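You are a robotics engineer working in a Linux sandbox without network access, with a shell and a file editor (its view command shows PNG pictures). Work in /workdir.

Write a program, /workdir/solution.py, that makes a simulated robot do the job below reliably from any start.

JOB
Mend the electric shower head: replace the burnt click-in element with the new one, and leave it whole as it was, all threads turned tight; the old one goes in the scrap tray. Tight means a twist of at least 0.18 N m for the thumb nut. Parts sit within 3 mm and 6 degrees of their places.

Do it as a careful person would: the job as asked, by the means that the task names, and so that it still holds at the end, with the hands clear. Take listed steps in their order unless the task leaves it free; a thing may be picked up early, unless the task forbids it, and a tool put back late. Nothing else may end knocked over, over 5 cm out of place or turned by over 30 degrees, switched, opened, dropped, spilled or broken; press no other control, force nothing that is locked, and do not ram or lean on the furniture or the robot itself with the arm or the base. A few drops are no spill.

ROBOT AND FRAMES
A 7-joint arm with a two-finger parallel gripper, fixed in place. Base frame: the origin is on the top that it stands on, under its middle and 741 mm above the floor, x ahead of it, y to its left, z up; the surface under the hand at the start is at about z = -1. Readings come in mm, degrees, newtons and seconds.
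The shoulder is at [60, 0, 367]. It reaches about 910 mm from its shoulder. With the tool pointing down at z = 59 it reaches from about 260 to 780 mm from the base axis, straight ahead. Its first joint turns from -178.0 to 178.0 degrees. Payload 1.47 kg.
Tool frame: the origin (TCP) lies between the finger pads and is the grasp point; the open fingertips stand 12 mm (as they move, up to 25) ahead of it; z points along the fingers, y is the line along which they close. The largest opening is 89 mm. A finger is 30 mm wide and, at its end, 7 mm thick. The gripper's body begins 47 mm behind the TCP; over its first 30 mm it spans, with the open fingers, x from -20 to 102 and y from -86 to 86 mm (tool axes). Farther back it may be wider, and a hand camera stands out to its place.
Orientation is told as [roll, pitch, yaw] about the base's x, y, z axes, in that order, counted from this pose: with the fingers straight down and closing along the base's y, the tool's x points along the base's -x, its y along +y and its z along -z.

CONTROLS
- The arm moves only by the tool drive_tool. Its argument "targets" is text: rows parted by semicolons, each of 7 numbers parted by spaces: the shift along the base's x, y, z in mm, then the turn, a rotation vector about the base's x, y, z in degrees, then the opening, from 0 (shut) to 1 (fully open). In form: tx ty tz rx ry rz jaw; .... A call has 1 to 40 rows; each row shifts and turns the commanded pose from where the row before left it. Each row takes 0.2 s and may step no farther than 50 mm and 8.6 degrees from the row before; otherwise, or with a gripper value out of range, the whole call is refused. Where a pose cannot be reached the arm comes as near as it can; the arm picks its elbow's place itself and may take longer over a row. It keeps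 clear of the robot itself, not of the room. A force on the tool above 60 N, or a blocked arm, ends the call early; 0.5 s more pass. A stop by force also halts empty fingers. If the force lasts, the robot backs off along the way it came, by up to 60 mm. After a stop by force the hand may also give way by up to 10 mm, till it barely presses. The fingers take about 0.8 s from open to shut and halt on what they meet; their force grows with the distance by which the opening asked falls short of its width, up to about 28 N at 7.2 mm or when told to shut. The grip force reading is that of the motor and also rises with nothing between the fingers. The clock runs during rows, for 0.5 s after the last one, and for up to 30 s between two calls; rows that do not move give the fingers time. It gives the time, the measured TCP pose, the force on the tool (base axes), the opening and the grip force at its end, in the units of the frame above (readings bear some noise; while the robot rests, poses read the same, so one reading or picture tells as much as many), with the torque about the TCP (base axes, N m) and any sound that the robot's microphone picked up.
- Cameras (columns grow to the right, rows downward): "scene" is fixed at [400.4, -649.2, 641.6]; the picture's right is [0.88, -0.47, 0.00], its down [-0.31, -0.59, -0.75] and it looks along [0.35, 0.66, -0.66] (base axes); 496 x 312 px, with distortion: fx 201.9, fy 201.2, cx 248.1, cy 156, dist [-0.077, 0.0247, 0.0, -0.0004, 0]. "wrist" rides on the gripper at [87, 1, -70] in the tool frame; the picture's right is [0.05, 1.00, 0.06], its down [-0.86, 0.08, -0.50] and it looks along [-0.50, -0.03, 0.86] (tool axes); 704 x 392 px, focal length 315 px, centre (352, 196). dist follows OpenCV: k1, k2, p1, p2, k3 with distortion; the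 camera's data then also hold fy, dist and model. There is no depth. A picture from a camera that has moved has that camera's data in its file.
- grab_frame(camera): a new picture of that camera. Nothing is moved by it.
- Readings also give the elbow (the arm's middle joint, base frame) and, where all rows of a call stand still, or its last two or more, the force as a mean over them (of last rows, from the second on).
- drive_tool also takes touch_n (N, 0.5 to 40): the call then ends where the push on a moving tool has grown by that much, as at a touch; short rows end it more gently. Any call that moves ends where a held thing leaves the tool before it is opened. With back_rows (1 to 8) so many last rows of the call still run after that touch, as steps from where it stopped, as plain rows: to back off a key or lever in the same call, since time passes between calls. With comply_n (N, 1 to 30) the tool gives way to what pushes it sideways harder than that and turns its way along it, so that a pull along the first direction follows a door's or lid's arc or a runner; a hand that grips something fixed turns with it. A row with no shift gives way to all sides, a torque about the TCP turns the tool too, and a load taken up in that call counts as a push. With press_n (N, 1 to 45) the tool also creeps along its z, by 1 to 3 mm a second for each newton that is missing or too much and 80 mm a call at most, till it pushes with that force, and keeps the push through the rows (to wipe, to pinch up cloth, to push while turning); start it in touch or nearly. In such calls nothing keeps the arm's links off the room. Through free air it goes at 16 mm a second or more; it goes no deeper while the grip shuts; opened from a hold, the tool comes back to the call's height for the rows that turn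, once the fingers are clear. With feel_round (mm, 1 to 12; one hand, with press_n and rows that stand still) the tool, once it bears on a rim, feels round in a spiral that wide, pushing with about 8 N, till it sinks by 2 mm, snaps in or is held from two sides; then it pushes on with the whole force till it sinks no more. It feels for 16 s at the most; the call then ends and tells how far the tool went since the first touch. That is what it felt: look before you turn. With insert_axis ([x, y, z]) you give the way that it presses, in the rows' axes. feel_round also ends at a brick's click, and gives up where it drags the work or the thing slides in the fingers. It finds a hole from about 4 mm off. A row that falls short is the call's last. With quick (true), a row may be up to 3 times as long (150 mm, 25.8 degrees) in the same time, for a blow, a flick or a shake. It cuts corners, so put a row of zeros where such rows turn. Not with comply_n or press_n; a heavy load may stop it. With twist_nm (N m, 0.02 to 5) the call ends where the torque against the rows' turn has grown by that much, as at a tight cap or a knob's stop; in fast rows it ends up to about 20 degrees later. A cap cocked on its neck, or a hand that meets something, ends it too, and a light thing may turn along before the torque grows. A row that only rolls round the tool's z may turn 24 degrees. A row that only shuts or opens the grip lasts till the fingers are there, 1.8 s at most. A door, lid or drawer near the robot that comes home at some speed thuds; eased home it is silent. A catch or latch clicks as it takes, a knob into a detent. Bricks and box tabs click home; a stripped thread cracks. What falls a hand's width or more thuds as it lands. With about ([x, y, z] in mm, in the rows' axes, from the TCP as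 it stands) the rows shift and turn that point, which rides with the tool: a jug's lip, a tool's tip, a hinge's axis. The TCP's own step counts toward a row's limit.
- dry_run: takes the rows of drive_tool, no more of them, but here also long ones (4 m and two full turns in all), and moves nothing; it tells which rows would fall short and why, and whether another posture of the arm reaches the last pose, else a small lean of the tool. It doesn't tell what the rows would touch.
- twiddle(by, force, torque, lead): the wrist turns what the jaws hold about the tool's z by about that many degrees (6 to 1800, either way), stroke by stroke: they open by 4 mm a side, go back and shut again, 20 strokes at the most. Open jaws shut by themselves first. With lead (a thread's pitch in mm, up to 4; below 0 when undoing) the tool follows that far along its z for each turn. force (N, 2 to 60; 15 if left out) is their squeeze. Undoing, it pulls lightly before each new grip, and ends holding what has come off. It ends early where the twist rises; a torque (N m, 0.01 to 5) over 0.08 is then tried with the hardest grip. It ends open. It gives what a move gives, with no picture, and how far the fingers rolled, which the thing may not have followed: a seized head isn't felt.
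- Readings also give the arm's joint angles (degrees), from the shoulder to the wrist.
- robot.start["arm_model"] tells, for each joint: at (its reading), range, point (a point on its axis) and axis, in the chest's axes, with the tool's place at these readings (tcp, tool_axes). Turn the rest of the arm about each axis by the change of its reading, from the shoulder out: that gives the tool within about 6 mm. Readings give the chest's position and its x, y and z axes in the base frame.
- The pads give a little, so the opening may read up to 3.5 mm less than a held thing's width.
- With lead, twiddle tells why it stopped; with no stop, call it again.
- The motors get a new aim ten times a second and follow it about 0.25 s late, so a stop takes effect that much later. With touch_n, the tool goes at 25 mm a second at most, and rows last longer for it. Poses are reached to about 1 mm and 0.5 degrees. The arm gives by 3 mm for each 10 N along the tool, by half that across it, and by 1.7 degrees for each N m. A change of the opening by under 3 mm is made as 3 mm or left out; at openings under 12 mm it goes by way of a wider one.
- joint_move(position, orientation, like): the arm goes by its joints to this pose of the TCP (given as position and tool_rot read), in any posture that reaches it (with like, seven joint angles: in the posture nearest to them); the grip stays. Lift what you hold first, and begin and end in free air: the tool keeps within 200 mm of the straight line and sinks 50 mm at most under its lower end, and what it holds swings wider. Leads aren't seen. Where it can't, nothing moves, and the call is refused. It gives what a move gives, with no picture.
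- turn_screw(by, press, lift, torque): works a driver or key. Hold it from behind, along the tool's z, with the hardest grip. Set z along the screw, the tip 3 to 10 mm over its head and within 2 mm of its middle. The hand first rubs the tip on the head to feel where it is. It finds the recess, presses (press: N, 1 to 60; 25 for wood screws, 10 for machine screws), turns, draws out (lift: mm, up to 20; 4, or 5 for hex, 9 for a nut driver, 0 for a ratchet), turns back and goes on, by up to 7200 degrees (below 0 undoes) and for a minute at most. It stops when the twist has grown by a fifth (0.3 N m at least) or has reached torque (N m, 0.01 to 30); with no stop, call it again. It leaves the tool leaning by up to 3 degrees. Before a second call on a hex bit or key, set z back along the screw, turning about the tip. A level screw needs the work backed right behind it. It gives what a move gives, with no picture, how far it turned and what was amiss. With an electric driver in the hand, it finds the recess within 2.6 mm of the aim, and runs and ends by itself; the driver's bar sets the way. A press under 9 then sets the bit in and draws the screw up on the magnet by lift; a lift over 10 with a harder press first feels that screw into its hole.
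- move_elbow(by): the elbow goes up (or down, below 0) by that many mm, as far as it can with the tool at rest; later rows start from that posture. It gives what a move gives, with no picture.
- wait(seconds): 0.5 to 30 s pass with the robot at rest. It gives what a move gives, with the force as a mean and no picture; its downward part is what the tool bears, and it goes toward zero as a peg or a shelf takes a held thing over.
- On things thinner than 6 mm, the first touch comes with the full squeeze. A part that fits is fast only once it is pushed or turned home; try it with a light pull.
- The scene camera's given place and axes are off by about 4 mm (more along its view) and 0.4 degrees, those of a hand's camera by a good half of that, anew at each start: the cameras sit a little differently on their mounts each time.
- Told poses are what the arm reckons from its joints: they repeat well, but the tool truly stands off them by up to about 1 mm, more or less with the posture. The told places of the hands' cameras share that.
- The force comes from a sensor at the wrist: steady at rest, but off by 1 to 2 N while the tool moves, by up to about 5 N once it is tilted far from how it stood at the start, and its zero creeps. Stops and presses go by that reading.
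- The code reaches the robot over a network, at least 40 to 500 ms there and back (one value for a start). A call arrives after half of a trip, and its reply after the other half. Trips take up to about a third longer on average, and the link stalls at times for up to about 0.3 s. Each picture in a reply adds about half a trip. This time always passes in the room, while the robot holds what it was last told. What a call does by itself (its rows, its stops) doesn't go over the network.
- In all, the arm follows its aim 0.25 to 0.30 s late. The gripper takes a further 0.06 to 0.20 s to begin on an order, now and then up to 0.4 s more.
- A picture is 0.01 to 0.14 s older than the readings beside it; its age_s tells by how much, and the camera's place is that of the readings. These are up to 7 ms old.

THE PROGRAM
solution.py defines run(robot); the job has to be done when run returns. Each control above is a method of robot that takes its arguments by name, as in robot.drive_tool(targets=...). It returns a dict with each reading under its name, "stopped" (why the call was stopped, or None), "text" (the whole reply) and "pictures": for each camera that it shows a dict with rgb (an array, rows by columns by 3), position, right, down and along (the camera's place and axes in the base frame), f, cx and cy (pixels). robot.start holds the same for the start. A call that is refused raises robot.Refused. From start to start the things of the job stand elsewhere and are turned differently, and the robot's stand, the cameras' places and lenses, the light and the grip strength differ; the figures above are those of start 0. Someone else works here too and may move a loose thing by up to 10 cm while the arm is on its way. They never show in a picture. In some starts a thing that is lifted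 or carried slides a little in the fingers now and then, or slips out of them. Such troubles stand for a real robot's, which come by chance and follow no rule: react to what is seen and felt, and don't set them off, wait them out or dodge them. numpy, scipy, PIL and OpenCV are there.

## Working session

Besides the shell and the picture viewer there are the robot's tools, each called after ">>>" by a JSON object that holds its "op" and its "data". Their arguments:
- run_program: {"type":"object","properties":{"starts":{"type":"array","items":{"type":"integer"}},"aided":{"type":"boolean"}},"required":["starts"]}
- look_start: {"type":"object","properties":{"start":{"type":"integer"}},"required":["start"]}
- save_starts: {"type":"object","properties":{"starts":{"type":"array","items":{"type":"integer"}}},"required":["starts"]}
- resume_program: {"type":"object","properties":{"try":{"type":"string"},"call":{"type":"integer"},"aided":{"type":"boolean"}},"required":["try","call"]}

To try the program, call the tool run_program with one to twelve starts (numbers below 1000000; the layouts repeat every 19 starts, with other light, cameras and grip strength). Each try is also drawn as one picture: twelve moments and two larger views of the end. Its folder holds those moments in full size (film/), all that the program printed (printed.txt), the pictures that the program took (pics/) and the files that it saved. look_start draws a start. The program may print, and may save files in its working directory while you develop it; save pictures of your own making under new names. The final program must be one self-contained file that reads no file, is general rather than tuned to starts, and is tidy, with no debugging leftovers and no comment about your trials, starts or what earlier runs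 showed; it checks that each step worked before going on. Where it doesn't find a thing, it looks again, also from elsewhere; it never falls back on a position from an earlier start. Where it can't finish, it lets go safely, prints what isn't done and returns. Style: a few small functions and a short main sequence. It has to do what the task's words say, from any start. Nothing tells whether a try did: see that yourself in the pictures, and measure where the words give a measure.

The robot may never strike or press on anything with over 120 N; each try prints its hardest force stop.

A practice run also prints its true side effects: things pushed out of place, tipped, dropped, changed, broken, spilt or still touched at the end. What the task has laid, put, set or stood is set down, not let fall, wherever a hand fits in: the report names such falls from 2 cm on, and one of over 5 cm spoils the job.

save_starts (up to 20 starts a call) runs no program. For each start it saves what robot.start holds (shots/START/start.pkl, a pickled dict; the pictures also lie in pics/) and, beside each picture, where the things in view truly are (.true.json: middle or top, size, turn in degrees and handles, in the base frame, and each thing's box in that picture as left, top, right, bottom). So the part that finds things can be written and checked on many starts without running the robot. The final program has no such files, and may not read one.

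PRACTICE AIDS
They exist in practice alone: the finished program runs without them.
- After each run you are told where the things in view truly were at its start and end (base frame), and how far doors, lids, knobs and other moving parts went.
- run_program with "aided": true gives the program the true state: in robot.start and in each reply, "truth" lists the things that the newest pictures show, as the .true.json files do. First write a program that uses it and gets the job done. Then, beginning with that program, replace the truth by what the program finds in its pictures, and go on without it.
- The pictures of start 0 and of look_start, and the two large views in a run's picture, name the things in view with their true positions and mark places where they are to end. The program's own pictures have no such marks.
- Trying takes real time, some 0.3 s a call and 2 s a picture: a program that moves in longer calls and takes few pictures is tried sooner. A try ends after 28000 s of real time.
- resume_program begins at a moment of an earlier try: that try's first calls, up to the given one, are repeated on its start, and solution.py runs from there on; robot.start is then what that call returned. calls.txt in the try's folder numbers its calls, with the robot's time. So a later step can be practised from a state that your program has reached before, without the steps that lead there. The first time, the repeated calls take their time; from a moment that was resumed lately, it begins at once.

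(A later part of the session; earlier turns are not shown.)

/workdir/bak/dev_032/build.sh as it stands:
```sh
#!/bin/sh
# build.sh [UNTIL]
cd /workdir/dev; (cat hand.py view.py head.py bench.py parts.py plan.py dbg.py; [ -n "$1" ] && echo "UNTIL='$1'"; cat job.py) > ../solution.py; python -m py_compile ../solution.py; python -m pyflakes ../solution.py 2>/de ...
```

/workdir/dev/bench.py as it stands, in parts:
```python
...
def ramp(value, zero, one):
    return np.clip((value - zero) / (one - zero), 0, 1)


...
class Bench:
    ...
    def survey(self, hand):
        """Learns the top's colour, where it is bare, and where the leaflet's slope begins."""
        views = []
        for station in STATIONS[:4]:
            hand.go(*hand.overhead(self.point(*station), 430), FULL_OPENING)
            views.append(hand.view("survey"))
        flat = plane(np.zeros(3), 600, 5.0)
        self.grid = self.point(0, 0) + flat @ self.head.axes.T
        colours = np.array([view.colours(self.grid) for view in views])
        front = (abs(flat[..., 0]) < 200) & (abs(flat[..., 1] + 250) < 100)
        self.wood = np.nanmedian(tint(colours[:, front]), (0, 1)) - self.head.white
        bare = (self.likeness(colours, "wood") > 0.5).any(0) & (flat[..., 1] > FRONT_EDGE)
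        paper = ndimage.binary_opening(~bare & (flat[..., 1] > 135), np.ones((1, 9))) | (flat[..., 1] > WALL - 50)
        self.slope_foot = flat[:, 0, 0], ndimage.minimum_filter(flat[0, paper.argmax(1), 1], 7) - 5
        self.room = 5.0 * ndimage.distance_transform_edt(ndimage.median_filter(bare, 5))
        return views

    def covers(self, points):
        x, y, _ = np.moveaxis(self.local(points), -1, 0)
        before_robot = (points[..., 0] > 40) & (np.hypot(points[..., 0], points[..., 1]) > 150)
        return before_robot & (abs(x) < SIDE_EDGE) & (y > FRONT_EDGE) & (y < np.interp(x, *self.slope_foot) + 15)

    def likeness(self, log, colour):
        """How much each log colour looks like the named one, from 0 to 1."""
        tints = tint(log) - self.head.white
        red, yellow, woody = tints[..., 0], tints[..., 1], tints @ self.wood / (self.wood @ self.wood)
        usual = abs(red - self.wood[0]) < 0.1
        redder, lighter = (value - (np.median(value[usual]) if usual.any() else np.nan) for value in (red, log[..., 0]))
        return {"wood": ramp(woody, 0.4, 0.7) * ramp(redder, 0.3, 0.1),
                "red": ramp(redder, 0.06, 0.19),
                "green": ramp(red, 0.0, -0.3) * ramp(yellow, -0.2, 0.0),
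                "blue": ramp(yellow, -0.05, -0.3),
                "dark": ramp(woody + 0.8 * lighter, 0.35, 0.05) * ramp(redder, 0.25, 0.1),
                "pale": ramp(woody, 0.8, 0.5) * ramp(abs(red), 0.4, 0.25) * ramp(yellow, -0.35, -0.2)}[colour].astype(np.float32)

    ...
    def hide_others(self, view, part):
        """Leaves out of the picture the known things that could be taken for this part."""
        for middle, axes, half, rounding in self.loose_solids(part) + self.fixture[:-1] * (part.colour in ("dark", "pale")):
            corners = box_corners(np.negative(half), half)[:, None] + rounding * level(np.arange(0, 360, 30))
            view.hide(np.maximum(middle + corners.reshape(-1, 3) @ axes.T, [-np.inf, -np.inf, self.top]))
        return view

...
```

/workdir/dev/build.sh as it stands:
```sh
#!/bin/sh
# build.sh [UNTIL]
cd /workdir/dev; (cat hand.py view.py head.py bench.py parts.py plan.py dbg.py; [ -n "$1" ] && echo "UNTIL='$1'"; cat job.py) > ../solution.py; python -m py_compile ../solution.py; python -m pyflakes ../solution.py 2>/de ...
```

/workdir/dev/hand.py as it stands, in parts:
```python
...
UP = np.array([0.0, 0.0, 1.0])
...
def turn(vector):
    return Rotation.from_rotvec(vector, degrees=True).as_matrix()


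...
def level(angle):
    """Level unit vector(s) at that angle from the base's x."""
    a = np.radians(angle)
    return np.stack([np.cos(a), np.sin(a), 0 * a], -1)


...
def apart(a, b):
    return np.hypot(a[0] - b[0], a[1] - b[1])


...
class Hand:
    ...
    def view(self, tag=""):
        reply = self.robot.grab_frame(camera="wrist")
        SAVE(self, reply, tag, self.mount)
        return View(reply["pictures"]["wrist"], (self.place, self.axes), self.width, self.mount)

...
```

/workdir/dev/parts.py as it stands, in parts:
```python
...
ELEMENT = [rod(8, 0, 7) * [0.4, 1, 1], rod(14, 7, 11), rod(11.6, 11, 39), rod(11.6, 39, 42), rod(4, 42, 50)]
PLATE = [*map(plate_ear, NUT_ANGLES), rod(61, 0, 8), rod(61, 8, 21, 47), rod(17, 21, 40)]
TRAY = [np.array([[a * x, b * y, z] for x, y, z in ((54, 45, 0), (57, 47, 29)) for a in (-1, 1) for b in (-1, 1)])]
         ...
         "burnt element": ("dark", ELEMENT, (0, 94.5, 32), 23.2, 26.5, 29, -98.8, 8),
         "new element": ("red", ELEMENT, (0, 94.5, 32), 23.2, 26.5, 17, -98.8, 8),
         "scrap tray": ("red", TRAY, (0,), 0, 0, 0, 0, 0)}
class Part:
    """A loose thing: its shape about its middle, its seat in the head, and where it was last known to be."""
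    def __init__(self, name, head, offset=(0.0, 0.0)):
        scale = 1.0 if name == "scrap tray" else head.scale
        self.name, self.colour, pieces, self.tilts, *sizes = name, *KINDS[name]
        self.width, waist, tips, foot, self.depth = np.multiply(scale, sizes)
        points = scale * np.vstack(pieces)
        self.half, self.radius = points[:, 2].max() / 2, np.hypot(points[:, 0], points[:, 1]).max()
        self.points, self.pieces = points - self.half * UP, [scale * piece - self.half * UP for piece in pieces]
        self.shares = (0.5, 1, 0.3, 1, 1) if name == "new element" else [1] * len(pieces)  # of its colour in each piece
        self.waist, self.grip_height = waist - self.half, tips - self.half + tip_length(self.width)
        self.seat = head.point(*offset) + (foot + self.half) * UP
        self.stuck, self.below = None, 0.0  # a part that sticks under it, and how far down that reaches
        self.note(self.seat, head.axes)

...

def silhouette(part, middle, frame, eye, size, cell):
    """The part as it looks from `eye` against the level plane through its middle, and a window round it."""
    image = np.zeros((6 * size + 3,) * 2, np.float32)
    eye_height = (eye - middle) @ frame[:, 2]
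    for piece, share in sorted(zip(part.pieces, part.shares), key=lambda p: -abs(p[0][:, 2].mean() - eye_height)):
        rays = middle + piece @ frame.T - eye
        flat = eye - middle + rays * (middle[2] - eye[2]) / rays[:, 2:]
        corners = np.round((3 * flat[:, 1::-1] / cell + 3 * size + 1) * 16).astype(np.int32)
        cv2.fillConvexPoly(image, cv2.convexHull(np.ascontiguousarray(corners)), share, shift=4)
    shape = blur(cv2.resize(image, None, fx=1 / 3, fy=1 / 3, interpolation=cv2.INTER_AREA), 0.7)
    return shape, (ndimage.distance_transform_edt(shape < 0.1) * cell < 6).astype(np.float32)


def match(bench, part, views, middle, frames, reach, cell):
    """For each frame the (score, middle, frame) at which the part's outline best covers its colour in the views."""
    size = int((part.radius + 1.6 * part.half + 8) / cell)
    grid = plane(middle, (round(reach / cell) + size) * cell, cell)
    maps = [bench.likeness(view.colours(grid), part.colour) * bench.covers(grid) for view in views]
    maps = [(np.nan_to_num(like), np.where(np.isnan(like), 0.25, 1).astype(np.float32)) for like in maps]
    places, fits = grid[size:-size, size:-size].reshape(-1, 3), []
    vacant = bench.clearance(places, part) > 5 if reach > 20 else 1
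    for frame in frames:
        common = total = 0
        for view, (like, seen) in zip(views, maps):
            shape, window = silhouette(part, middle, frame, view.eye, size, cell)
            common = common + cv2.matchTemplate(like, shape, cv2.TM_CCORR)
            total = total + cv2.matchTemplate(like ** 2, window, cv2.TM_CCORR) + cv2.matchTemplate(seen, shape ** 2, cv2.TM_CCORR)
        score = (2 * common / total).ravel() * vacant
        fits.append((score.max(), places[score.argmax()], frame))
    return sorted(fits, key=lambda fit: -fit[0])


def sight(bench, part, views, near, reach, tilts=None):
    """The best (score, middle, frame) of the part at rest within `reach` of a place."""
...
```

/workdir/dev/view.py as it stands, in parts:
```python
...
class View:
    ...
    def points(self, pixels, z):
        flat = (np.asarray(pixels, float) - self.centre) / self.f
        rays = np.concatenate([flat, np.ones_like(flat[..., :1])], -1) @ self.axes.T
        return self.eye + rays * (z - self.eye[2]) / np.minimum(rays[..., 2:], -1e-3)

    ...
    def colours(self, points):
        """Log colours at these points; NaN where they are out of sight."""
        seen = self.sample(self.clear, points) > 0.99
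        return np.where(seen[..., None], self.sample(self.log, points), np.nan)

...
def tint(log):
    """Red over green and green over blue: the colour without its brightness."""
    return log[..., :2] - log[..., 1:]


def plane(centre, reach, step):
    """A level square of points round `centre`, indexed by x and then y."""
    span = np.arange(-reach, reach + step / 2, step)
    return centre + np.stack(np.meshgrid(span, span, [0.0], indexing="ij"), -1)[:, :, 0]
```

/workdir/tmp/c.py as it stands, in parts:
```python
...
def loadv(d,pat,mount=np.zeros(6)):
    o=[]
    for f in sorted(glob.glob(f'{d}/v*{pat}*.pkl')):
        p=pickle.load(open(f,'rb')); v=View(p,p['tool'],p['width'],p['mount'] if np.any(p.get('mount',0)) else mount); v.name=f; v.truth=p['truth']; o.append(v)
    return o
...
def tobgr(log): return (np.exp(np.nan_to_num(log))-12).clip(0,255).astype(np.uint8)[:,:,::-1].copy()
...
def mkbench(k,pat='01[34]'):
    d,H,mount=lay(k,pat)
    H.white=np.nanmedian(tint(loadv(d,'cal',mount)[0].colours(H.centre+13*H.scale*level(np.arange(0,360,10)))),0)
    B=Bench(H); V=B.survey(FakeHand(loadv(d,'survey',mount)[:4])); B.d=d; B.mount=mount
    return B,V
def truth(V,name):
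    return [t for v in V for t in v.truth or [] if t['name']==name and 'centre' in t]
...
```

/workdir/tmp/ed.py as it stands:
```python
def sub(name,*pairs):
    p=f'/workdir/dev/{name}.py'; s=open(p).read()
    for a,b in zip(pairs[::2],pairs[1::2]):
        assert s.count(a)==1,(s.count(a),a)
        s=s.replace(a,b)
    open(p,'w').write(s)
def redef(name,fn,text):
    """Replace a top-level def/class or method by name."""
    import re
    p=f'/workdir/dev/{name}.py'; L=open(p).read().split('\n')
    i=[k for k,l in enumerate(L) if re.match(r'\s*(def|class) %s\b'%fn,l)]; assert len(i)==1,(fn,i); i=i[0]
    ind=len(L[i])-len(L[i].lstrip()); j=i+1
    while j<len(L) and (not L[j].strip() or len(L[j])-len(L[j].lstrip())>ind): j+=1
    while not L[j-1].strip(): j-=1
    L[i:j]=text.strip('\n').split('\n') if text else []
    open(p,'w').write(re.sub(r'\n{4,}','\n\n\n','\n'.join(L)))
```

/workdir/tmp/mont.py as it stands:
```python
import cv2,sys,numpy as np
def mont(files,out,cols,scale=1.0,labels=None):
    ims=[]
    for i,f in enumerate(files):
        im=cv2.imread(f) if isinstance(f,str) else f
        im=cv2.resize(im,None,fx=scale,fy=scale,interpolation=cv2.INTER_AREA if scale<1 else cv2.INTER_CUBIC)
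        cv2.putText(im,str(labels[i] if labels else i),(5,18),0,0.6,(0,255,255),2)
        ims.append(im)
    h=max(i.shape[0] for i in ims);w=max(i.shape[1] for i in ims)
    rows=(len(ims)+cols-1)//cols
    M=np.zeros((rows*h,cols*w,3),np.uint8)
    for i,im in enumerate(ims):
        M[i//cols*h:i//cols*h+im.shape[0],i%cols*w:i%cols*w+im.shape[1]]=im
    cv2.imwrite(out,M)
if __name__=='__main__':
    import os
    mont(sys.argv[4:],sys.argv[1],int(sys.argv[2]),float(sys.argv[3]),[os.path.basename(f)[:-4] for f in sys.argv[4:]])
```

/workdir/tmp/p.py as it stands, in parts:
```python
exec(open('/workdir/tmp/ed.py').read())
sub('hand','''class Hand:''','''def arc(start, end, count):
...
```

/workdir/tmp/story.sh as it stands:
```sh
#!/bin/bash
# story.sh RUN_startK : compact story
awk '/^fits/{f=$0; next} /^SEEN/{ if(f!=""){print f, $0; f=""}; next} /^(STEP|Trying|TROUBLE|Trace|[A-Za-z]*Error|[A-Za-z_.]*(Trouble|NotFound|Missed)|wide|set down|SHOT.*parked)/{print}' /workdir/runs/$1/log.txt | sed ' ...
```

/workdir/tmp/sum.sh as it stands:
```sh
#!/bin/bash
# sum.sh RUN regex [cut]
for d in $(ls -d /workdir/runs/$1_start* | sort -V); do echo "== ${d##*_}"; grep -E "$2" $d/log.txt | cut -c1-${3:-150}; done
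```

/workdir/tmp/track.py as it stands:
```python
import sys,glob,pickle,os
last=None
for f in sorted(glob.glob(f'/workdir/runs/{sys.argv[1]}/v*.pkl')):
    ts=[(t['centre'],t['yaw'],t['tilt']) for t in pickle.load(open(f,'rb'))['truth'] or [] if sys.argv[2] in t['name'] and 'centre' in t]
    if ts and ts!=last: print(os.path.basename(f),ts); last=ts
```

```bash
cd /workdir && python - <<'E'
exec(open('/workdir/tmp/ed.py').read())
sub('bench','(points[..., 0] > 40)','(points[..., 0] > -40)','ndimage.median_filter(bare, 5))','ndimage.median_filter(bare, 5) & self.covers(self.grid))')
E
dev/build.sh; rm -rf bak/dev_039; cp -r dev bak/dev_039; export OMP_NUM_THREADS=1; (python tmp/t21.py 0 1 2 3 4 5 6 7 8 9 > tmp/o1.txt & python tmp/t21.py 10 11 12 13 14 15 16 17 18 > tmp/o2.txt; wait); cat tmp/o1.txt tmp/o2.txt | sed 's/ sq/ /g' | cut -c1-200
```

```text
1389 ../solution.py
0 [94 g2.3 ln-37 d3.4]sq0.3 | 2.1 3.0 2.2 2.2 2.7 3.5 3.4 3.6 | tray 3.0 off 0 tw -18 | 0.4 0.6 0.4 0.3 0.5 0.3 0.5 0.8 0.4 4s
1 [94 g5.1 ln0 d21.6][94 g4.5 ln-37 d4.0]sq0.5 | 2.1 2.0 3.4 2.2 3.4 5.4 4.2 4.2 | tray 2.0 off 0 tw 54 | 0.5 0.7 0.4 0.7 0.4 0.3 1.1 0.4 0.2 5s
2 [94 g12.1 ln5 d19.4][94 g2.0 ln60 d2.6]sq0.4 | 2.1 1.5 2.3 2.3 2.6 4.1 3.6 3.4 | tray 2.6 off 0 tw 60 | 0.5 0.7 0.3 0.6 0.8 0.2 0.9 0.4 0.2 6s
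3 [94 g6.1 ln-22 d18.7][94 g2.6 ln60 d2.3]sq0.4 | 1.4 3.2 2.2 3.2 3.5 3.9 4.2 5.1 | tray 4.3 off 24 tw 17 | 0.6 0.6 0.9 0.4 0.9 0.2 0.7 0.5 0.5 4s
4 [94 g5.2 ln-7 d18.5][94 g1.8 ln60 d2.7]sq0.3 | 2.3 2.0 2.9 2.3 3.2 3.3 3.5 4.1 | tray 1.5 off 0 tw -6 | 0.5 0.5 0.6 0.3 0.7 0.3 0.6 0.8 0.2 5s
5 [94 g6.3 ln-38 d3.4]sq0.3 | 2.0 1.7 2.9 2.2 2.7 3.9 3.7 4.1 | tray 2.7 off 0 tw 16 | 0.5 1.0 0.3 0.3 0.6 0.3 0.3 0.4 0.6 4s
6 [94 g4.9 ln0 d21.7][94 g4.5 ln-38 d3.5]sq0.4 | 2.0 2.2 3.2 2.3 3.0 3.5 3.3 4.3 | tray 1.9 off 0 tw -11 | 0.5 0.6 0.4 0.4 0.2 0.3 0.9 0.7 0.4 5s
7 [94 g11.5 ln35 d20.9][94 g1.8 ln60 d3.9]sq0.4 | 2.2 3.8 2.6 2.3 3.1 3.8 4.3 4.5 | tray 1.5 off 0 tw 7 | 0.7 0.6 0.5 0.3 0.5 0.3 0.6 0.6 0.2 4s
8 [94 g8.0 ln-15 d19.3][94 g3.7 ln60 d2.8]sq0.4 | 1.7 2.5 2.1 2.3 3.0 4.0 4.6 4.3 | tray 4.0 off 24 tw 33 | 0.4 0.6 1.1 0.5 0.8 0.2 0.6 0.2 0.3 5s
9 [94 g5.7 ln15 d22.1][94 g4.6 ln-38 d3.3]sq0.2 | 2.1 3.2 2.5 2.2 2.9 3.8 3.5 3.4 | tray 2.8 off 0 tw 30 | 0.4 0.5 0.3 0.7 0.5 0.3 0.7 0.2 0.4 5s
10 [94 g9.1 ln38 d18.9][94 g1.8 ln60 d3.0]sq0.3 | 1.4 3.1 2.6 2.2 2.9 4.2 3.4 3.6 | tray 1.7 off 0 tw 0 | 0.5 0.5 0.4 0.5 0.5 0.3 1.0 0.7 0.4 5s
11 [94 g6.6 ln-22 d18.6][94 g2.0 ln60 d2.1]sq0.4 | 2.0 1.5 2.5 2.2 2.7 3.4 2.9 3.0 | tray 3.2 off 0 tw -43 | 0.4 0.6 0.5 0.4 0.3 0.3 0.8 0.5 0.2 5s
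12 [94 g8.2 ln-5 d19.0][94 g2.0 ln60 d2.2]sq0.4 | 2.0 1.5 2.1 2.2 2.8 3.2 3.3 3.4 | tray 3.1 off 0 tw -42 | 0.4 0.5 0.4 0.4 0.5 0.3 0.5 0.5 0.2 5s
13 [94 g7.3 ln45 d24.4][94 g3.2 ln-38 d4.1]sq0.4 | 2.3 3.6 2.7 2.2 2.9 3.8 4.4 4.3 | tray 2.0 off 0 tw -6 | 0.8 0.7 0.4 0.4 0.5 0.3 0.5 0.6 0.1 5s
14 [94 g11.1 ln45 d21.3][94 g2.1 ln60 d2.3]sq0.4 | 2.0 1.9 3.7 2.3 3.0 3.3 4.0 4.1 | tray 2.1 off 0 tw 15 | 0.4 0.6 0.4 0.4 0.4 0.3 0.5 0.6 0.4 5s
15 [94 g5.0 ln15 d22.1][94 g4.5 ln-37 d4.2]sq0.2 | 1.5 2.0 2.1 2.3 2.8 3.7 4.5 4.4 | tray 1.7 off 0 tw -31 | 0.8 0.8 0.7 0.4 0.4 0.2 0.5 0.5 0.5 5s
16 [94 g10.3 ln-15 d19.2][94 g2.4 ln60 d3.0]sq0.4 | 2.1 2.2 2.3 2.4 3.4 4.0 3.8 3.8 | tray 1.6 off 0 tw 24 | 0.4 0.7 0.3 0.4 0.6 0.3 0.8 0.5 0.2 5s
17 [94 g6.2 ln15 d22.0][94 g4.5 ln-37 d3.8]sq0.6 | 1.9 2.6 2.3 2.2 2.9 3.5 3.3 3.4 | tray 2.3 off 0 tw -4 | 1.1 0.4 0.3 0.4 0.6 0.3 0.6 0.5 0.2 5s
18 [94 g8.3 ln-30 d18.7][94 g1.8 ln60 d2.6]sq0.4 | 2.0 1.9 2.5 2.3 2.9 3.8 3.4 3.7 | tray 1.9 off 0 tw -5 | 0.4 0.4 0.5 0.4 0.3 0.3 0.7 0.7 0.4 5s
```

>>> {"op": "run_program", "data": {"starts": [23,32,33,35,36,37,22,30,20,25], "aided": true}}

```text
start 23: the program ran to its end; ended at 1111 s after 584 calls; force stops 0; side effects: none; picture: runs/039_start23/film.png
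truly, at the start (base frame, mm): spray plate middle [452.0, -238.0, 121.0], turned 170.0 degrees; new element middle [249.0, -165.0, 13.0], turned 120.0 degrees; thumb nut middle [466.0, -162.0, 117.0], turned 180.0 degrees; thumb nut middle [357.0, -292.0, 117.0], turned -178.0 degrees; thumb nut middle [523.0, -322.0, 116.0], turned 170.0 degrees; scrap tray top [680.0, -212.0, 3.0], turned -164.0 degrees; leaflet middle [429.0, -561.0, 136.0], turned 176.0 degrees
truly, at the end (base frame, mm): spray plate middle [452.0, -238.0, 121.0], turned 170.0 degrees; thumb nut middle [466.0, -162.0, 116.0], turned -65.0 degrees; thumb nut middle [357.0, -292.0, 116.0], turned -54.0 degrees; thumb nut middle [523.0, -322.0, 116.0], turned 175.0 degrees; leaflet middle [429.0, -561.0, 136.0], turned 176.0 degrees; scrap tray middle [680.0, -212.0, 14.0], turned -164.0 degrees

start 32: the program ran to its end; ended at 885 s after 471 calls; force stops 0; side effects: none; picture: runs/039_start32/film.png
truly, at the start (base frame, mm): spray plate middle [515.0, 354.0, 113.0], turned 13.0 degrees; new element middle [764.0, 406.0, 10.0], turned 57.0 degrees; thumb nut middle [532.0, 284.0, 108.0], turned 129.0 degrees; thumb nut middle [577.0, 437.0, 109.0], turned 127.0 degrees; thumb nut middle [421.0, 400.0, 108.0], turned 13.0 degrees; scrap tray top [321.0, 287.0, 1.0], turned 111.0 degrees
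truly, at the end (base frame, mm): spray plate middle [516.0, 354.0, 113.0], turned 13.0 degrees; thumb nut middle [472.0, 97.0, 7.0], turned -121.0 degrees; thumb nut middle [835.0, 712.0, 7.0], turned 143.0 degrees; thumb nut middle [421.0, 400.0, 108.0], turned 109.0 degrees; burnt click-in element middle [322.0, 287.0, 26.0], turned 15.0 degrees; scrap tray top [321.0, 287.0, 1.0], turned 111.0 degrees; leaflet middle [338.0, 622.0, 133.0], turned 10.0 degrees

start 33: the program ran to its end; ended at 1612 s after 719 calls; force stops 0; side effects: none; picture: runs/039_start33/film.png
truly, at the start (base frame, mm): spray plate middle [458.0, 122.0, 120.0], turned -4.0 degrees; new element middle [366.0, 21.0, 14.0], turned 14.0 degrees; thumb nut middle [453.0, 46.0, 117.0], turned -112.0 degrees; thumb nut middle [546.0, 186.0, 116.0], turned 105.0 degrees; thumb nut middle [378.0, 197.0, 115.0], turned -4.0 degrees; scrap tray top [300.0, 189.0, 3.0], turned 104.0 degrees; leaflet middle [427.0, 413.0, 139.0], turned 2.0 degrees; scrap tray middle [300.0, 189.0, 14.0], turned 104.0 degrees
truly, at the end (base frame, mm): spray plate middle [458.0, 123.0, 120.0], turned -3.0 degrees; thumb nut middle [453.0, 46.0, 115.0], turned 139.0 degrees; thumb nut middle [546.0, 186.0, 115.0], turned -51.0 degrees; thumb nut middle [378.0, 197.0, 115.0], turned 47.0 degrees; burnt click-in element middle [302.0, 190.0, 30.0], turned 30.0 degrees; scrap tray top [300.0, 189.0, 3.0], turned 104.0 degrees; leaflet middle [427.0, 413.0, 139.0], turned 2.0 degrees; scrap tray middle [300.0, 189.0, 14.0], turned 104.0 degrees

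start 35: the program ran to its end; ended at 1395 s after 677 calls; force stops 0; side effects: none; picture: runs/039_start35/film.png
truly, at the start (base frame, mm): spray plate middle [537.0, -19.0, 119.0], turned -11.0 degrees; new element middle [686.0, 56.0, 11.0], turned -136.0 degrees; thumb nut middle [522.0, -94.0, 114.0], turned 165.0 degrees; thumb nut middle [633.0, 34.0, 113.0], turned -11.0 degrees; thumb nut middle [466.0, 66.0, 113.0], turned -11.0 degrees; scrap tray top [342.0, 86.0, 1.0], turned -93.0 degrees; scrap tray middle [342.0, 86.0, 11.0], turned -93.0 degrees; leaflet middle [644.0, 231.0, 126.0], turned -13.0 degrees
truly, at the end (base frame, mm): spray plate middle [536.0, -18.0, 119.0], turned -11.0 degrees; thumb nut middle [522.0, -94.0, 113.0], turned 83.0 degrees; thumb nut middle [633.0, 34.0, 113.0], turned 32.0 degrees; thumb nut middle [466.0, 66.0, 113.0], turned 16.0 degrees; burnt click-in element middle [343.0, 87.0, 28.0], turned 29.0 degrees; scrap tray top [342.0, 86.0, 1.0], turned -93.0 degrees; scrap tray middle [342.0, 86.0, 11.0], turned -93.0 degrees; leaflet middle [644.0, 231.0, 126.0], turned -13.0 degrees

start 36: the program ran to its end; ended at 1174 s after 604 calls; force stops 0; side effects: none; picture: runs/039_start36/film.png
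truly, at the start (base frame, mm): spray plate middle [541.0, 178.0, 113.0], turned 0.0 degrees; new element middle [681.0, 183.0, 13.0], turned 75.0 degrees; thumb nut middle [541.0, 107.0, 110.0], turned -123.0 degrees; thumb nut middle [619.0, 242.0, 109.0], turned -26.0 degrees; thumb nut middle [463.0, 242.0, 109.0], turned 36.0 degrees; scrap tray top [333.0, 238.0, 4.0], turned -11.0 degrees; scrap tray middle [333.0, 238.0, 15.0], turned -11.0 degrees; leaflet middle [591.0, 467.0, 142.0], turned 5.0 degrees
truly, at the end (base frame, mm): spray plate middle [541.0, 177.0, 113.0], turned 0.0 degrees; thumb nut middle [541.0, 107.0, 108.0], turned -1.0 degrees; thumb nut middle [619.0, 242.0, 108.0], turned -17.0 degrees; thumb nut middle [463.0, 242.0, 108.0], turned 27.0 degrees; burnt click-in element middle [334.0, 239.0, 29.0], turned 15.0 degrees; scrap tray top [333.0, 238.0, 4.0], turned -11.0 degrees; scrap tray middle [333.0, 238.0, 15.0], turned -11.0 degrees; leaflet middle [591.0, 467.0, 142.0], turned 5.0 degrees

start 37: the program ran to its end; ended at 309 s after 155 calls; force stops 0; side effects: none; picture: runs/039_start37/film.png
truly, at the start (base frame, mm): spray plate middle [476.0, 121.0, 114.0], turned 10.0 degrees; new element middle [578.0, 245.0, 10.0], turned -178.0 degrees; thumb nut middle [488.0, 48.0, 111.0], turned 94.0 degrees; thumb nut middle [544.0, 200.0, 109.0], turned -179.0 degrees; thumb nut middle [385.0, 173.0, 109.0], turned -101.0 degrees; scrap tray top [267.0, 200.0, 1.0], turned 30.0 degrees; scrap tray middle [267.0, 200.0, 11.0], turned 30.0 degrees
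truly, at the end (base frame, mm): spray plate middle [476.0, 121.0, 114.0], turned 10.0 degrees; new element middle [558.0, -129.0, 10.0], turned 166.0 degrees; thumb nut middle [488.0, 48.0, 111.0], turned 94.0 degrees; thumb nut middle [544.0, 200.0, 109.0], turned -179.0 degrees; thumb nut middle [385.0, 173.0, 109.0], turned -101.0 degrees; scrap tray top [267.0, 200.0, 1.0], turned 30.0 degrees

start 22: the program ran to its end; ended at 1180 s after 614 calls; force stops 0; side effects: none; picture: runs/039_start22/film.png
truly, at the start (base frame, mm): spray plate middle [199.0, -395.0, 111.0], turned -87.0 degrees; new element middle [179.0, -526.0, 5.0], turned 147.0 degrees; thumb nut middle [124.0, -399.0, 105.0], turned -87.0 degrees; thumb nut middle [272.0, -473.0, 105.0], turned -87.0 degrees; thumb nut middle [262.0, -308.0, 107.0], turned -65.0 degrees; scrap tray top [206.0, -120.0, -5.0], turned -79.0 degrees
truly, at the end (base frame, mm): spray plate middle [199.0, -395.0, 111.0], turned -87.0 degrees; thumb nut middle [124.0, -399.0, 105.0], turned -25.0 degrees; thumb nut middle [272.0, -473.0, 105.0], turned 2.0 degrees; thumb nut middle [262.0, -308.0, 105.0], turned -93.0 degrees; burnt click-in element middle [211.0, -144.0, 22.0], turned -44.0 degrees; scrap tray top [206.0, -120.0, -5.0], turned -79.0 degrees; leaflet middle [493.0, -436.0, 131.0], turned -99.0 degrees; scrap tray middle [206.0, -120.0, 5.0], turned -79.0 degrees

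start 30: the program ran to its end; ended at 973 s after 518 calls; force stops 0; side effects: none; picture: runs/039_start30/film.png
truly, at the start (base frame, mm): spray plate middle [433.0, 69.0, 111.0], turned -15.0 degrees; new element middle [464.0, -38.0, 11.0], turned 148.0 degrees; thumb nut middle [415.0, 1.0, 106.0], turned -15.0 degrees; thumb nut middle [523.0, 111.0, 106.0], turned -15.0 degrees; thumb nut middle [374.0, 150.0, 107.0], turned -153.0 degrees; scrap tray top [202.0, 208.0, 2.0], turned -1.0 degrees; leaflet middle [436.0, 424.0, 140.0], turned -18.0 degrees; scrap tray middle [202.0, 208.0, 13.0], turned -1.0 degrees
truly, at the end (base frame, mm): spray plate middle [434.0, 69.0, 111.0], turned -15.0 degrees; thumb nut middle [415.0, 1.0, 106.0], turned 84.0 degrees; thumb nut middle [523.0, 111.0, 106.0], turned 54.0 degrees; thumb nut middle [374.0, 150.0, 106.0], turned 175.0 degrees; burnt click-in element middle [203.0, 210.0, 27.0], turned -15.0 degrees; scrap tray top [203.0, 209.0, 2.0], turned -1.0 degrees; scrap tray middle [203.0, 209.0, 13.0], turned -1.0 degrees; leaflet middle [436.0, 424.0, 140.0], turned -18.0 degrees

start 20: the program ran to its end; ended at 1357 s after 624 calls; force stops 0; side effects: none; picture: runs/039_start20/film.png
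truly, at the start (base frame, mm): spray plate middle [457.0, 274.0, 109.0], turned 14.0 degrees; new element middle [571.0, 227.0, 5.0], turned 18.0 degrees; thumb nut middle [476.0, 202.0, 106.0], turned 97.0 degrees; thumb nut middle [520.0, 359.0, 107.0], turned 83.0 degrees; thumb nut middle [362.0, 319.0, 104.0], turned 14.0 degrees; scrap tray top [290.0, 219.0, -5.0], turned 95.0 degrees; scrap tray middle [290.0, 219.0, 5.0], turned 95.0 degrees
truly, at the end (base frame, mm): spray plate middle [458.0, 274.0, 109.0], turned 14.0 degrees; thumb nut middle [476.0, 202.0, 104.0], turned 95.0 degrees; thumb nut middle [520.0, 359.0, 104.0], turned -146.0 degrees; thumb nut middle [362.0, 319.0, 104.0], turned 120.0 degrees; burnt click-in element middle [293.0, 222.0, 22.0], turned 75.0 degrees; scrap tray top [290.0, 219.0, -5.0], turned 95.0 degrees; leaflet middle [297.0, 505.0, 119.0], turned 15.0 degrees; scrap tray middle [290.0, 219.0, 5.0], turned 95.0 degrees

start 25: the program ran to its end; ended at 1129 s after 608 calls; force stops 0; side effects: none; picture: runs/039_start25/film.png
truly, at the start (base frame, mm): spray plate middle [469.0, -106.0, 114.0], turned -30.0 degrees; new element middle [626.0, -232.0, 10.0], turned -15.0 degrees; thumb nut middle [432.0, -170.0, 110.0], turned 30.0 degrees; thumb nut middle [574.0, -88.0, 110.0], turned -48.0 degrees; thumb nut middle [432.0, -7.0, 109.0], turned -30.0 degrees; scrap tray top [352.0, 72.0, 0.0], turned -130.0 degrees
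truly, at the end (base frame, mm): spray plate middle [469.0, -106.0, 114.0], turned -30.0 degrees; thumb nut middle [432.0, -170.0, 109.0], turned 170.0 degrees; thumb nut middle [574.0, -88.0, 109.0], turned 66.0 degrees; thumb nut middle [432.0, -7.0, 109.0], turned -17.0 degrees; burnt click-in element middle [354.0, 74.0, 27.0], turned -14.0 degrees; scrap tray top [352.0, 72.0, 0.0], turned -130.0 degrees; scrap tray middle [352.0, 72.0, 11.0], turned -130.0 degrees; leaflet middle [631.0, 134.0, 133.0], turned -31.0 degrees
```

```bash
cd /workdir; tmp/sum.sh 039 "Trying|Stopped|in tray|REFUSED|Trace|seated new" 110 | uniq -c;  tmp/sum.sh 039 "^felt" | awk '/==/{printf "| %s ",$2; next}{printf "%s ",$2}'; echo; tmp/story.sh 039_start37 170; python tmp/track.py 039_start23 burnt | tail -2
```

```text
      1 == start20
      1 in tray 666.95
      1 SHOT 38 seated new element true-thought [-0.18 -0.08  0.46] yaw -163.0 tilt 0
      1 Trying again: the strainer does not sit right
      1 == start22
      1 Trying again: the part slipped out of the fingers
      1 in tray 977.05
      1 SHOT 74 seated new element true-thought [ 0.34 -0.4   0.67] yaw 95.0 tilt 0
      1 == start23
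      1 in tray 582.03
      1 SHOT 43 seated new element true-thought [ 0.33 -0.07  0.29] yaw -8.0 tilt 0
      1 == start25
      1 in tray 974.92
      1 SHOT 39 seated new element true-thought [-0.69  1.21  0.41] yaw 153.0 tilt 0
      1 == start30
      1 in tray 1751.52
      1 SHOT 38 seated new element true-thought [-0.71 -0.33 -0.09] yaw -12.0 tilt 0
      1 == start32
      1 Trying again: the part slipped out of the fingers
      1 in tray 702.24
      1 SHOT 43 seated new element true-thought [-0.21  0.54  1.31] yaw -164.0 tilt 0
      1 Trying again: the part slipped out of the fingers
      1 Trying again: the thumb nut was not gripped
      1 Stopped: the thumb nut lies where the hand can't get at it. Not done: close the head, tighten the thumb nuts.
      1 == start33
      1 in tray 934.67
      1 SHOT 39 seated new element true-thought [ 0.55 -0.45  0.91] yaw 179.0 tilt 0
      1 Trying again: the spray plate does not sit right
      1 Trying again: the thumb nut does not sit right
      1 Trying again: the part slipped out of the fingers
      2 Trying again: the thumb nut was not gripped
      1 == start35
      1 Trying again: the part slipped out of the fingers
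      1 in tray 1110.79
      1 SHOT 41 seated new element true-thought [-0.55 -0.06  0.48] yaw -8.0 tilt 0
      1 Trying again: the strainer was not gripped
      2 Trying again: the part slipped out of the fingers
      1 == start36
      1 in tray 678.6
      1 SHOT 39 seated new element true-thought [0.19 0.04 0.69] yaw -178.0 tilt 0
      1 == start37
      1 Stopped: the new element was not found. Not done: open the head, scrap the burnt element, fit the new element,
| start20 0.44 0.45 0.47 | start22 0.37 0.32 0.33 | start23 0.46 0.36 0.36 | start25 0.37 0.32 0.36 | start30 0.32 0.33 0.35 | start32 | start33 0.35 0.37 0.43 | start35 0.37 0.44 0.37 | start36 0.43 0.41 0.32 | start37 
fits {0: 0.826} SEEN 14 scrap tray 0.83 [265.3 201.16 10.95] tilt 0 way 0 fl 1.0 err [-1.7 1.16 -0.05] yaw 30.0 tilt 0
fits {0: 0.226, 94: 0.689, 32: 0.365} SEEN 16 el 0.69 [579.29 245.35 9.97] tilt 94 way -178 fl 2.5 err [ 1.29 0.35 -0.03] yaw -178.0 tilt 94
w0.4 w0.0 w0.54 fits {0: 0.252, 94: 0.737, 32: 0.359} SEEN 21 el 0.74 [578.02 244.77 9.97] tilt 94 way -180 fl 3.4 err [ 0.02 -0.23 -0.03] yaw -178.0 tilt 94
w0.02 w0.07 w0.53 fits {0: 0.219, 94: 0.672, 32: 0.355} SEEN 27 el 0.67 [579.06 245.39 9.97] tilt 94 way -179 fl 2.5 err [ 1.06 0.39 -0.03] yaw -178.0 tilt 94
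w0.41 w0.01 w0.03 w0.05 STEP stand 136.2
fits {0: 0.22, 94: 0.668, 32: 0.358} SEEN 33 el 0.67 [579.27 244.77 9.97] tilt 94 way -179 fl 1.2 err [ 1.27 -0.23 -0.03] yaw -178.0 tilt 94
w0.34 w0.0 w0.55 fits {0: 0.224, 94: 0.684, 32: 0.364} SEEN 38 el 0.68 [579.02 245.27 9.97] tilt 94 way -179 fl 1.1 err [ 1.02 0.27 -0.03] yaw -178.0 tilt 94
w0.02 w0.08 w0.45 w0.54 fits {0: 0.222, 94: 0.676, 32: 0.361} SEEN 45 el 0.68 [579.31 244.89 9.97] tilt 94 way -179 fl 1.3 err [ 1.31 -0.11 -0.03] yaw -178.0 tilt 94
w0.0 w0.03 w0.03 set down el -0.2 50 el  [-0.31 -0.99 0.22] yaw 166.0 tilt 94
fits {0: 0.115, 94: 0.559, 32: 0.195} SEEN 52 el 0.56 [ 557.56 -128.01 9.97] tilt 94 way 166 fl 0.8 err [-0.44 0.99 -0.03] yaw 166.0 tilt 94
w0.49 w0.63 fits {0: 0.117, 94: 0.558, 32: 0.194} SEEN 56 el 0.56 [ 557.69 -127.91 9.97] tilt 94 way 166 fl 0.6 err [-0.31 1.09 -0.03] yaw 166.0 tilt 94
w0.03 w0.03 w0.64 fits {0: 0.125, 94: 0.564, 32: 0.196} SEEN 61 el 0.56 [ 557.9 -127.87 9.97] tilt 94 way 166 fl 0.4 err [-0.1 1.13 -0.03] yaw 166.0 tilt 94
w0.47 w0.01 w0.0 w0.03 w0.57 fits {0: 0.117, 94: 0.569, 32: 0.189} SEEN 69 el 0.57 [ 558.69 -127.56 9.97] tilt 94 way 164 fl 0.6 err [ 0.69 1.44 -0.03] yaw 166.0 tilt 94
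v037_look_scrap_tray.pkl [([673.0, -204.0, 166.0], -176.0, 9)]
v038_parked_burnt_element.pkl [([681.0, -212.0, 30.0], 180.0, 0)]
```

```bash
cd /workdir
cat tmp/t23.py; python tmp/t23.py 039_start37 red 51 52 15
```

```text
exec(open('/workdir/tmp/c.py').read())
run,k=sys.argv[1].split('_start'); B,V=mkbench(int(k),run); ims=[]
for n in sys.argv[3:]:
    v=loadv(B.d,'%03d_'%int(n))[0]
    px=np.stack(np.meshgrid(np.arange(704),np.arange(392)),-1)
    like=B.likeness(v.log,sys.argv[2])*B.covers(v.points(px,B.top+10))
    B.hide_others(v,Part('thumb nut',B.head))
    im=np.hstack([v.picture['rgb'][:,:,::-1],np.dstack([like*v.clear*255,like*v.clear*255,np.maximum(like*v.clear*255,(1-v.clear)*90)]).astype(np.uint8)])
    im=cv2.resize(im,None,fx=.42,fy=.42,interpolation=cv2.INTER_AREA); cv2.putText(im,n,(3,14),0,.5,(255,255,255),1); ims.append(im)
while len(ims)%2: ims.append(ims[0]*0)
cv2.imwrite('/workdir/tmp/m1.png',np.vstack([np.hstack(ims[i:i+2]) for i in range(0,len(ims),2)]))
```

```bash
cd /workdir && cat > tmp/t29.py <<'E'
exec(open('/workdir/tmp/c.py').read())
ims=[]
for run,k,n in eval(sys.argv[1]):
    B,V=mkbench(k,run); v=loadv(B.d,'%03d_'%n)[0]; c=np.array(truth([v],'new element')[0]['centre'])
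    g=plane(c,45,.5); col=v.colours(g); like=B.likeness(col,'red'); t=tint(col)-B.head.white
    print(k,n,'wood',B.wood,'here',np.nanmedian(t,(0,1)),'red p99',np.nanpercentile(t[...,0],99),'yellow there',np.nanmedian(t[t[...,0]>np.nanpercentile(t[...,0],97)][:,1]),'rgb max',np.nanpercentile(np.exp(col)-12,99,(0,1)).round(),np.nanmedian(np.exp(col)-12,(0,1)).round())
    ims.append(np.vstack([tobgr(col),np.dstack([np.nan_to_num(like)*255]*3).astype(np.uint8)]))
cv2.imwrite('/workdir/tmp/m1.png',np.hstack(ims))
E
python tmp/t29.py "[('039',37,51),('039',37,52),('039',37,15),('038',8,20),('038',21,14),('038',23,18)]"
```

```text
37 51 wood [0.47 0.35] here [0.51 0.39] red p99 0.67738783 yellow there 0.76476383 rgb max [219. 128.  98.] [177.  89.  46.]
37 52 wood [0.47 0.35] here [0.53 0.43] red p99 0.7233728 yellow there 0.677371 rgb max [176. 113. 100.] [127.  63.  32.]
37 15 wood [0.47 0.35] here [0.5  0.37] red p99 0.69832873 yellow there 0.8058965 rgb max [188. 121.  94.] [122.  63.  31.]
8 20 wood [0.22 1.03] here [0.24 1.05] red p99 0.7756792 yellow there 1.0138695 rgb max [217. 139. 119.] [156. 108.  24.]
21 14 wood [0.41 0.32] here [0.37 0.28] red p99 0.96119493 yellow there 0.8624959 rgb max [193. 139. 118.] [144.  98.  61.]
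23 18 wood [0.22 0.53] here [0.24 0.6 ] red p99 0.8035857 yellow there 1.3917606 rgb max [212. 164.  91.] [166. 122.  48.]
```

View /workdir/tmp/m1.png

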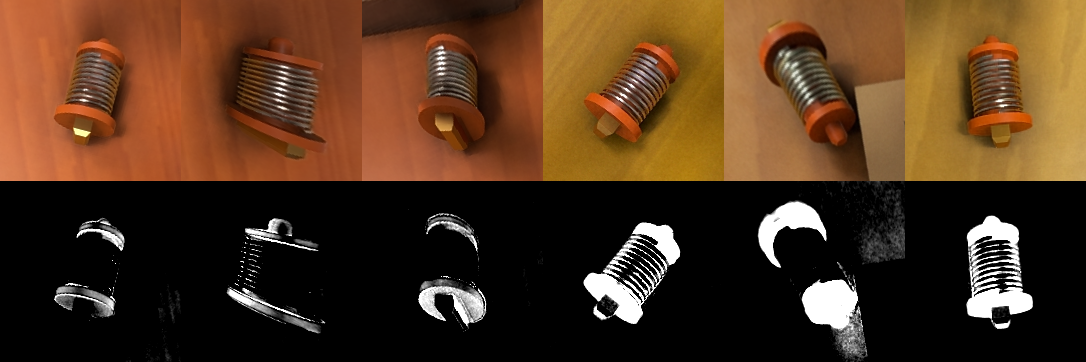

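```bash
cd /workdir && cat > tmp/cases.py <<'E'
exec(open('/workdir/tmp/c.py').read())
LOG=lambda *a:None
BS={}
for run,ks in (('039',(20,22,25,30,33,35,36,37)),('038',(8,15,21,23,26,28,29,32)),('037',(1,5,6,12)),('031',(0,2,4,7,9,10,11,13,14,16,17,18))):
  for k in ks:
    try: BS[k]=mkbench(k,run)
    except Exception as e: continue
E
cat > tmp/t30.py <<'E'
exec(open('/workdir/tmp/cases.py').read())
for k in sorted(BS,key=lambda k:(k%19,k)):
    B,V=BS[k]; o=''
    for nm,pat,r,dz in (('new element','hover_new',8,17),('flow restrictor','hover_restr',8,9)):
        for v in loadv(B.d,pat,B.mount)[::-1]:
            t=truth([v],nm)
            if t and t[0]['tilt']<5:
                o+=f" {nm[:4]} {np.nanmedian(tint(v.colours(np.array(t[0]['centre'])+dz*UP+r*level(np.arange(0,360,10)))),0)-B.head.white}"; break
    print(k%19,k,B.wood,o)
E
python tmp/t30.py
```

```text
0 0 [0.19 0.98] 
1 1 [0.41 0.6 ]  new  [0.68 0.8 ]
1 20 [0.2  0.72]  new  [0.7  0.66] flow [ 1.24 -0.02]
2 21 [0.41 0.32]  new  [0.76 0.41] flow [ 1.25 -0.16]
3 22 [0.14 0.67]  new  [0.63 0.74] flow [0.71 0.22]
4 23 [0.22 0.53]  flow [0.85 0.06]
5 5 [0.34 0.24]  new  [0.71 0.24] flow [ 1.03 -0.12]
6 6 [0.3  0.68]  new  [0.72 0.76]
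6 25 [0.34 0.65]  new  [0.64 0.69] flow [ 0.77 -0.04]
7 26 [0.44 0.23]  new  [0.7  0.35] flow [0.94 0.23]
8 8 [0.22 1.03]  new  [0.61 0.41] flow [0.65 0.16]
9 9 [0.36 1.  ] 
9 28 [0.41 0.95]  new  [0.67 0.64] flow [0.9  0.47]
10 29 [0.25 1.12]  new  [0.61 0.27] flow [0.82 0.02]
11 11 [0.23 0.78] 
11 30 [0.36 0.37]  new  [0.54 0.52] flow [0.78 0.03]
12 12 [0.38 0.54]  new  [0.71 0.49] flow [0.95 0.05]
13 13 [0.23 0.56] 
13 32 [0.22 0.7 ]  new  [0.62 0.42]
14 33 [0.22 1.49]  new  [0.75 0.59] flow [0.95 0.37]
15 15 [0.33 0.19]  new  [0.47 0.06] flow [0.82 0.09]
16 35 [0.39 0.73]  new  [0.77 0.51] flow [0.95 0.01]
17 17 [0.31 1.48] 
17 36 [0.19 1.09]  new  [0.64 0.45] flow [0.71 0.28]
18 18 [0.38 0.39] 
18 37 [0.47 0.35] 
```

```bash
cd /workdir && cat > tmp/t29.py <<'E'
exec(open('/workdir/tmp/c.py').read())
ims=[]
for run,k,n in eval(sys.argv[1]):
    B,V=mkbench(k,run); v=loadv(B.d,n)[-1]; c=np.array(truth([v],'new element')[0]['centre'])
    g=plane(c,36,.6); col=v.colours(g); like=np.nan_to_num(np.dstack([B.likeness(col,sys.argv[2])]*2+[B.likeness(col,'red')]))
    ims.append(np.vstack([tobgr(col),(like*255).astype(np.uint8)]))
cv2.imwrite('/workdir/tmp/m1.png',np.hstack(ims))
E
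python tmp/t29.py "[('039',37,'051_'),('039',37,'052_'),('038',8,'020_'),('038',21,'014_'),('038',23,'018_'),('038',15,'018_'),('038',15,'look_new'),('038',15,'hover_new'),('039',30,'look_new'),('039',33,'hover_new'),('038',26,'look_new')]" pale
```

```text
(no output)
```

View /workdir/tmp/m1.png

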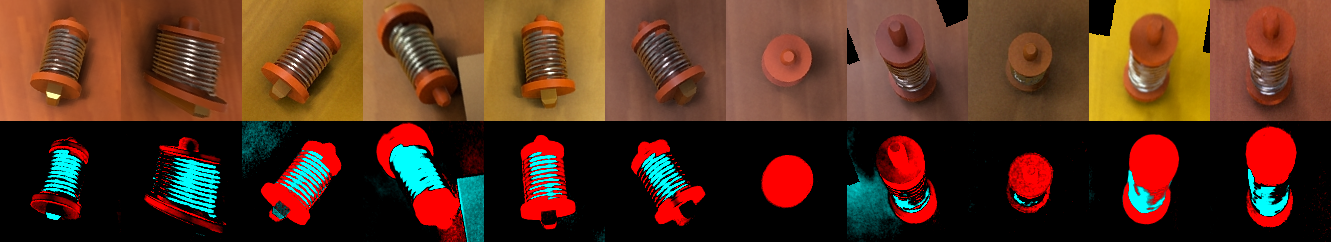

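```bash
cd /workdir && python - <<'E'
exec(open('/workdir/tmp/ed.py').read())
sub('bench','''                "pale": ramp(woody''','''                "steel": ramp(woody, 0.65, 0.35) * ramp(redder, 0.05, -0.05),
                "pale": ramp(woody''','''(part.colour in ("dark", "pale"))''','''bool({"dark", "pale", "steel"} & set(part.colours))''')
sub('parts','self.name, self.colour, pieces,','self.name, colour, pieces,',
'''        self.shares = (0.5, 1, 0.3, 1, 1) if name == "new element" else [1] * len(pieces)  # of its colour in each piece
''','''        self.colours = {colour: [1] * len(pieces)} if colour else NEW_ELEMENT_COLOURS
''','''"new element": ("red", ELEMENT''','''"new element": (None, ELEMENT''',
'''PLATE = [''','''NEW_ELEMENT_COLOURS = {"red": (0.4, 1, 0.25, 1, 1), "steel": (0.1, 0, 0.6, 0, 0)}  # their shares in each piece
PLATE = [''',
'def silhouette(part, middle,','def silhouette(part, shares, middle,','zip(part.pieces, part.shares)','zip(part.pieces, shares)',
'''    maps = [bench.likeness(view.colours(grid), part.colour) * bench.covers(grid) for view in views]
''','''    layers = list(product(views, part.colours))
    maps = [bench.likeness(view.colours(grid), colour) * bench.covers(grid) for view, colour in layers]
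''','''        for view, (like, seen) in zip(views, maps):
            shape, window = silhouette(part, middle,''','''        for (view, colour), (like, seen) in zip(layers, maps):
            shape, window = silhouette(part, part.colours[colour], middle,''')
E
cat > tmp/t27.py <<'E'
exec(open('/workdir/tmp/cases.py').read())
cases=[]
for k,(B,V) in BS.items():
    n={}
    for v in loadv(B.d,'look_new',B.mount)[::-1]+loadv(B.d,'hover_new',B.mount)[-1:]:
        t=truth([v],'new element')
        if t and t[0]['centre'][2]<35:
            key=round(t[0]['tilt']/30),'hover' in v.name; n[key]=n.get(key,0)+1
            if n[key] in(1,2,4): cases.append((B,B.hide_others(v,Part('new element',B.head)),t[0]))
for sh in eval(sys.argv[1]):
    R={0:[],32:[],94.5:[]}; low=[]
    for B,v,t in cases:
        E=Part('new element',B.head); E.colours=sh; c=np.array(t['centre'])
        tl=min(E.tilts,key=lambda a:abs(a-t['tilt']))
        F={a:sight(B,E,[v],c,14,[a]) for a in E.tilts}
        s,m,f=F[tl]; flip=match(B,E,[v],m,[turn(180*UP)@f],10,1.0)[0][0] if tl else 0
        R[tl].append((s,s-max(x[0] for a,x in F.items() if a!=tl),s-flip,apart(m,c))); low.append((round(float(s),2),v.name[23:31]))
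    print(sh,sorted(low)[:6])
    for a,r in R.items():
        r=np.array(r); print('  ',a,len(r),'score',np.percentile(r[:,0],[0,10,50]),'margin',np.percentile(r[:,1],[0,10,50]),'flip',np.percentile(r[:,2],[0,10,50]),'err',np.percentile(r[:,3],[50,90,100]),flush=True)
E
export OMP_NUM_THREADS=1; python tmp/t27.py "[{'red':(.5,1,.3,1,1)},{'red':(.4,1,.25,1,1),'steel':(.1,0,.45,0,0)}]" > tmp/o1.txt & python tmp/t27.py "[NEW_ELEMENT_COLOURS,{'red':(.4,1,.25,1,1),'pale':(.1,0,.6,0,0)}]" > tmp/o2.txt; wait; cat tmp/o1.txt tmp/o2.txt
```

```text
Still running in the background as job /tmp/bash_jobs.1000/f746101b12c9 (pid 9797).
```

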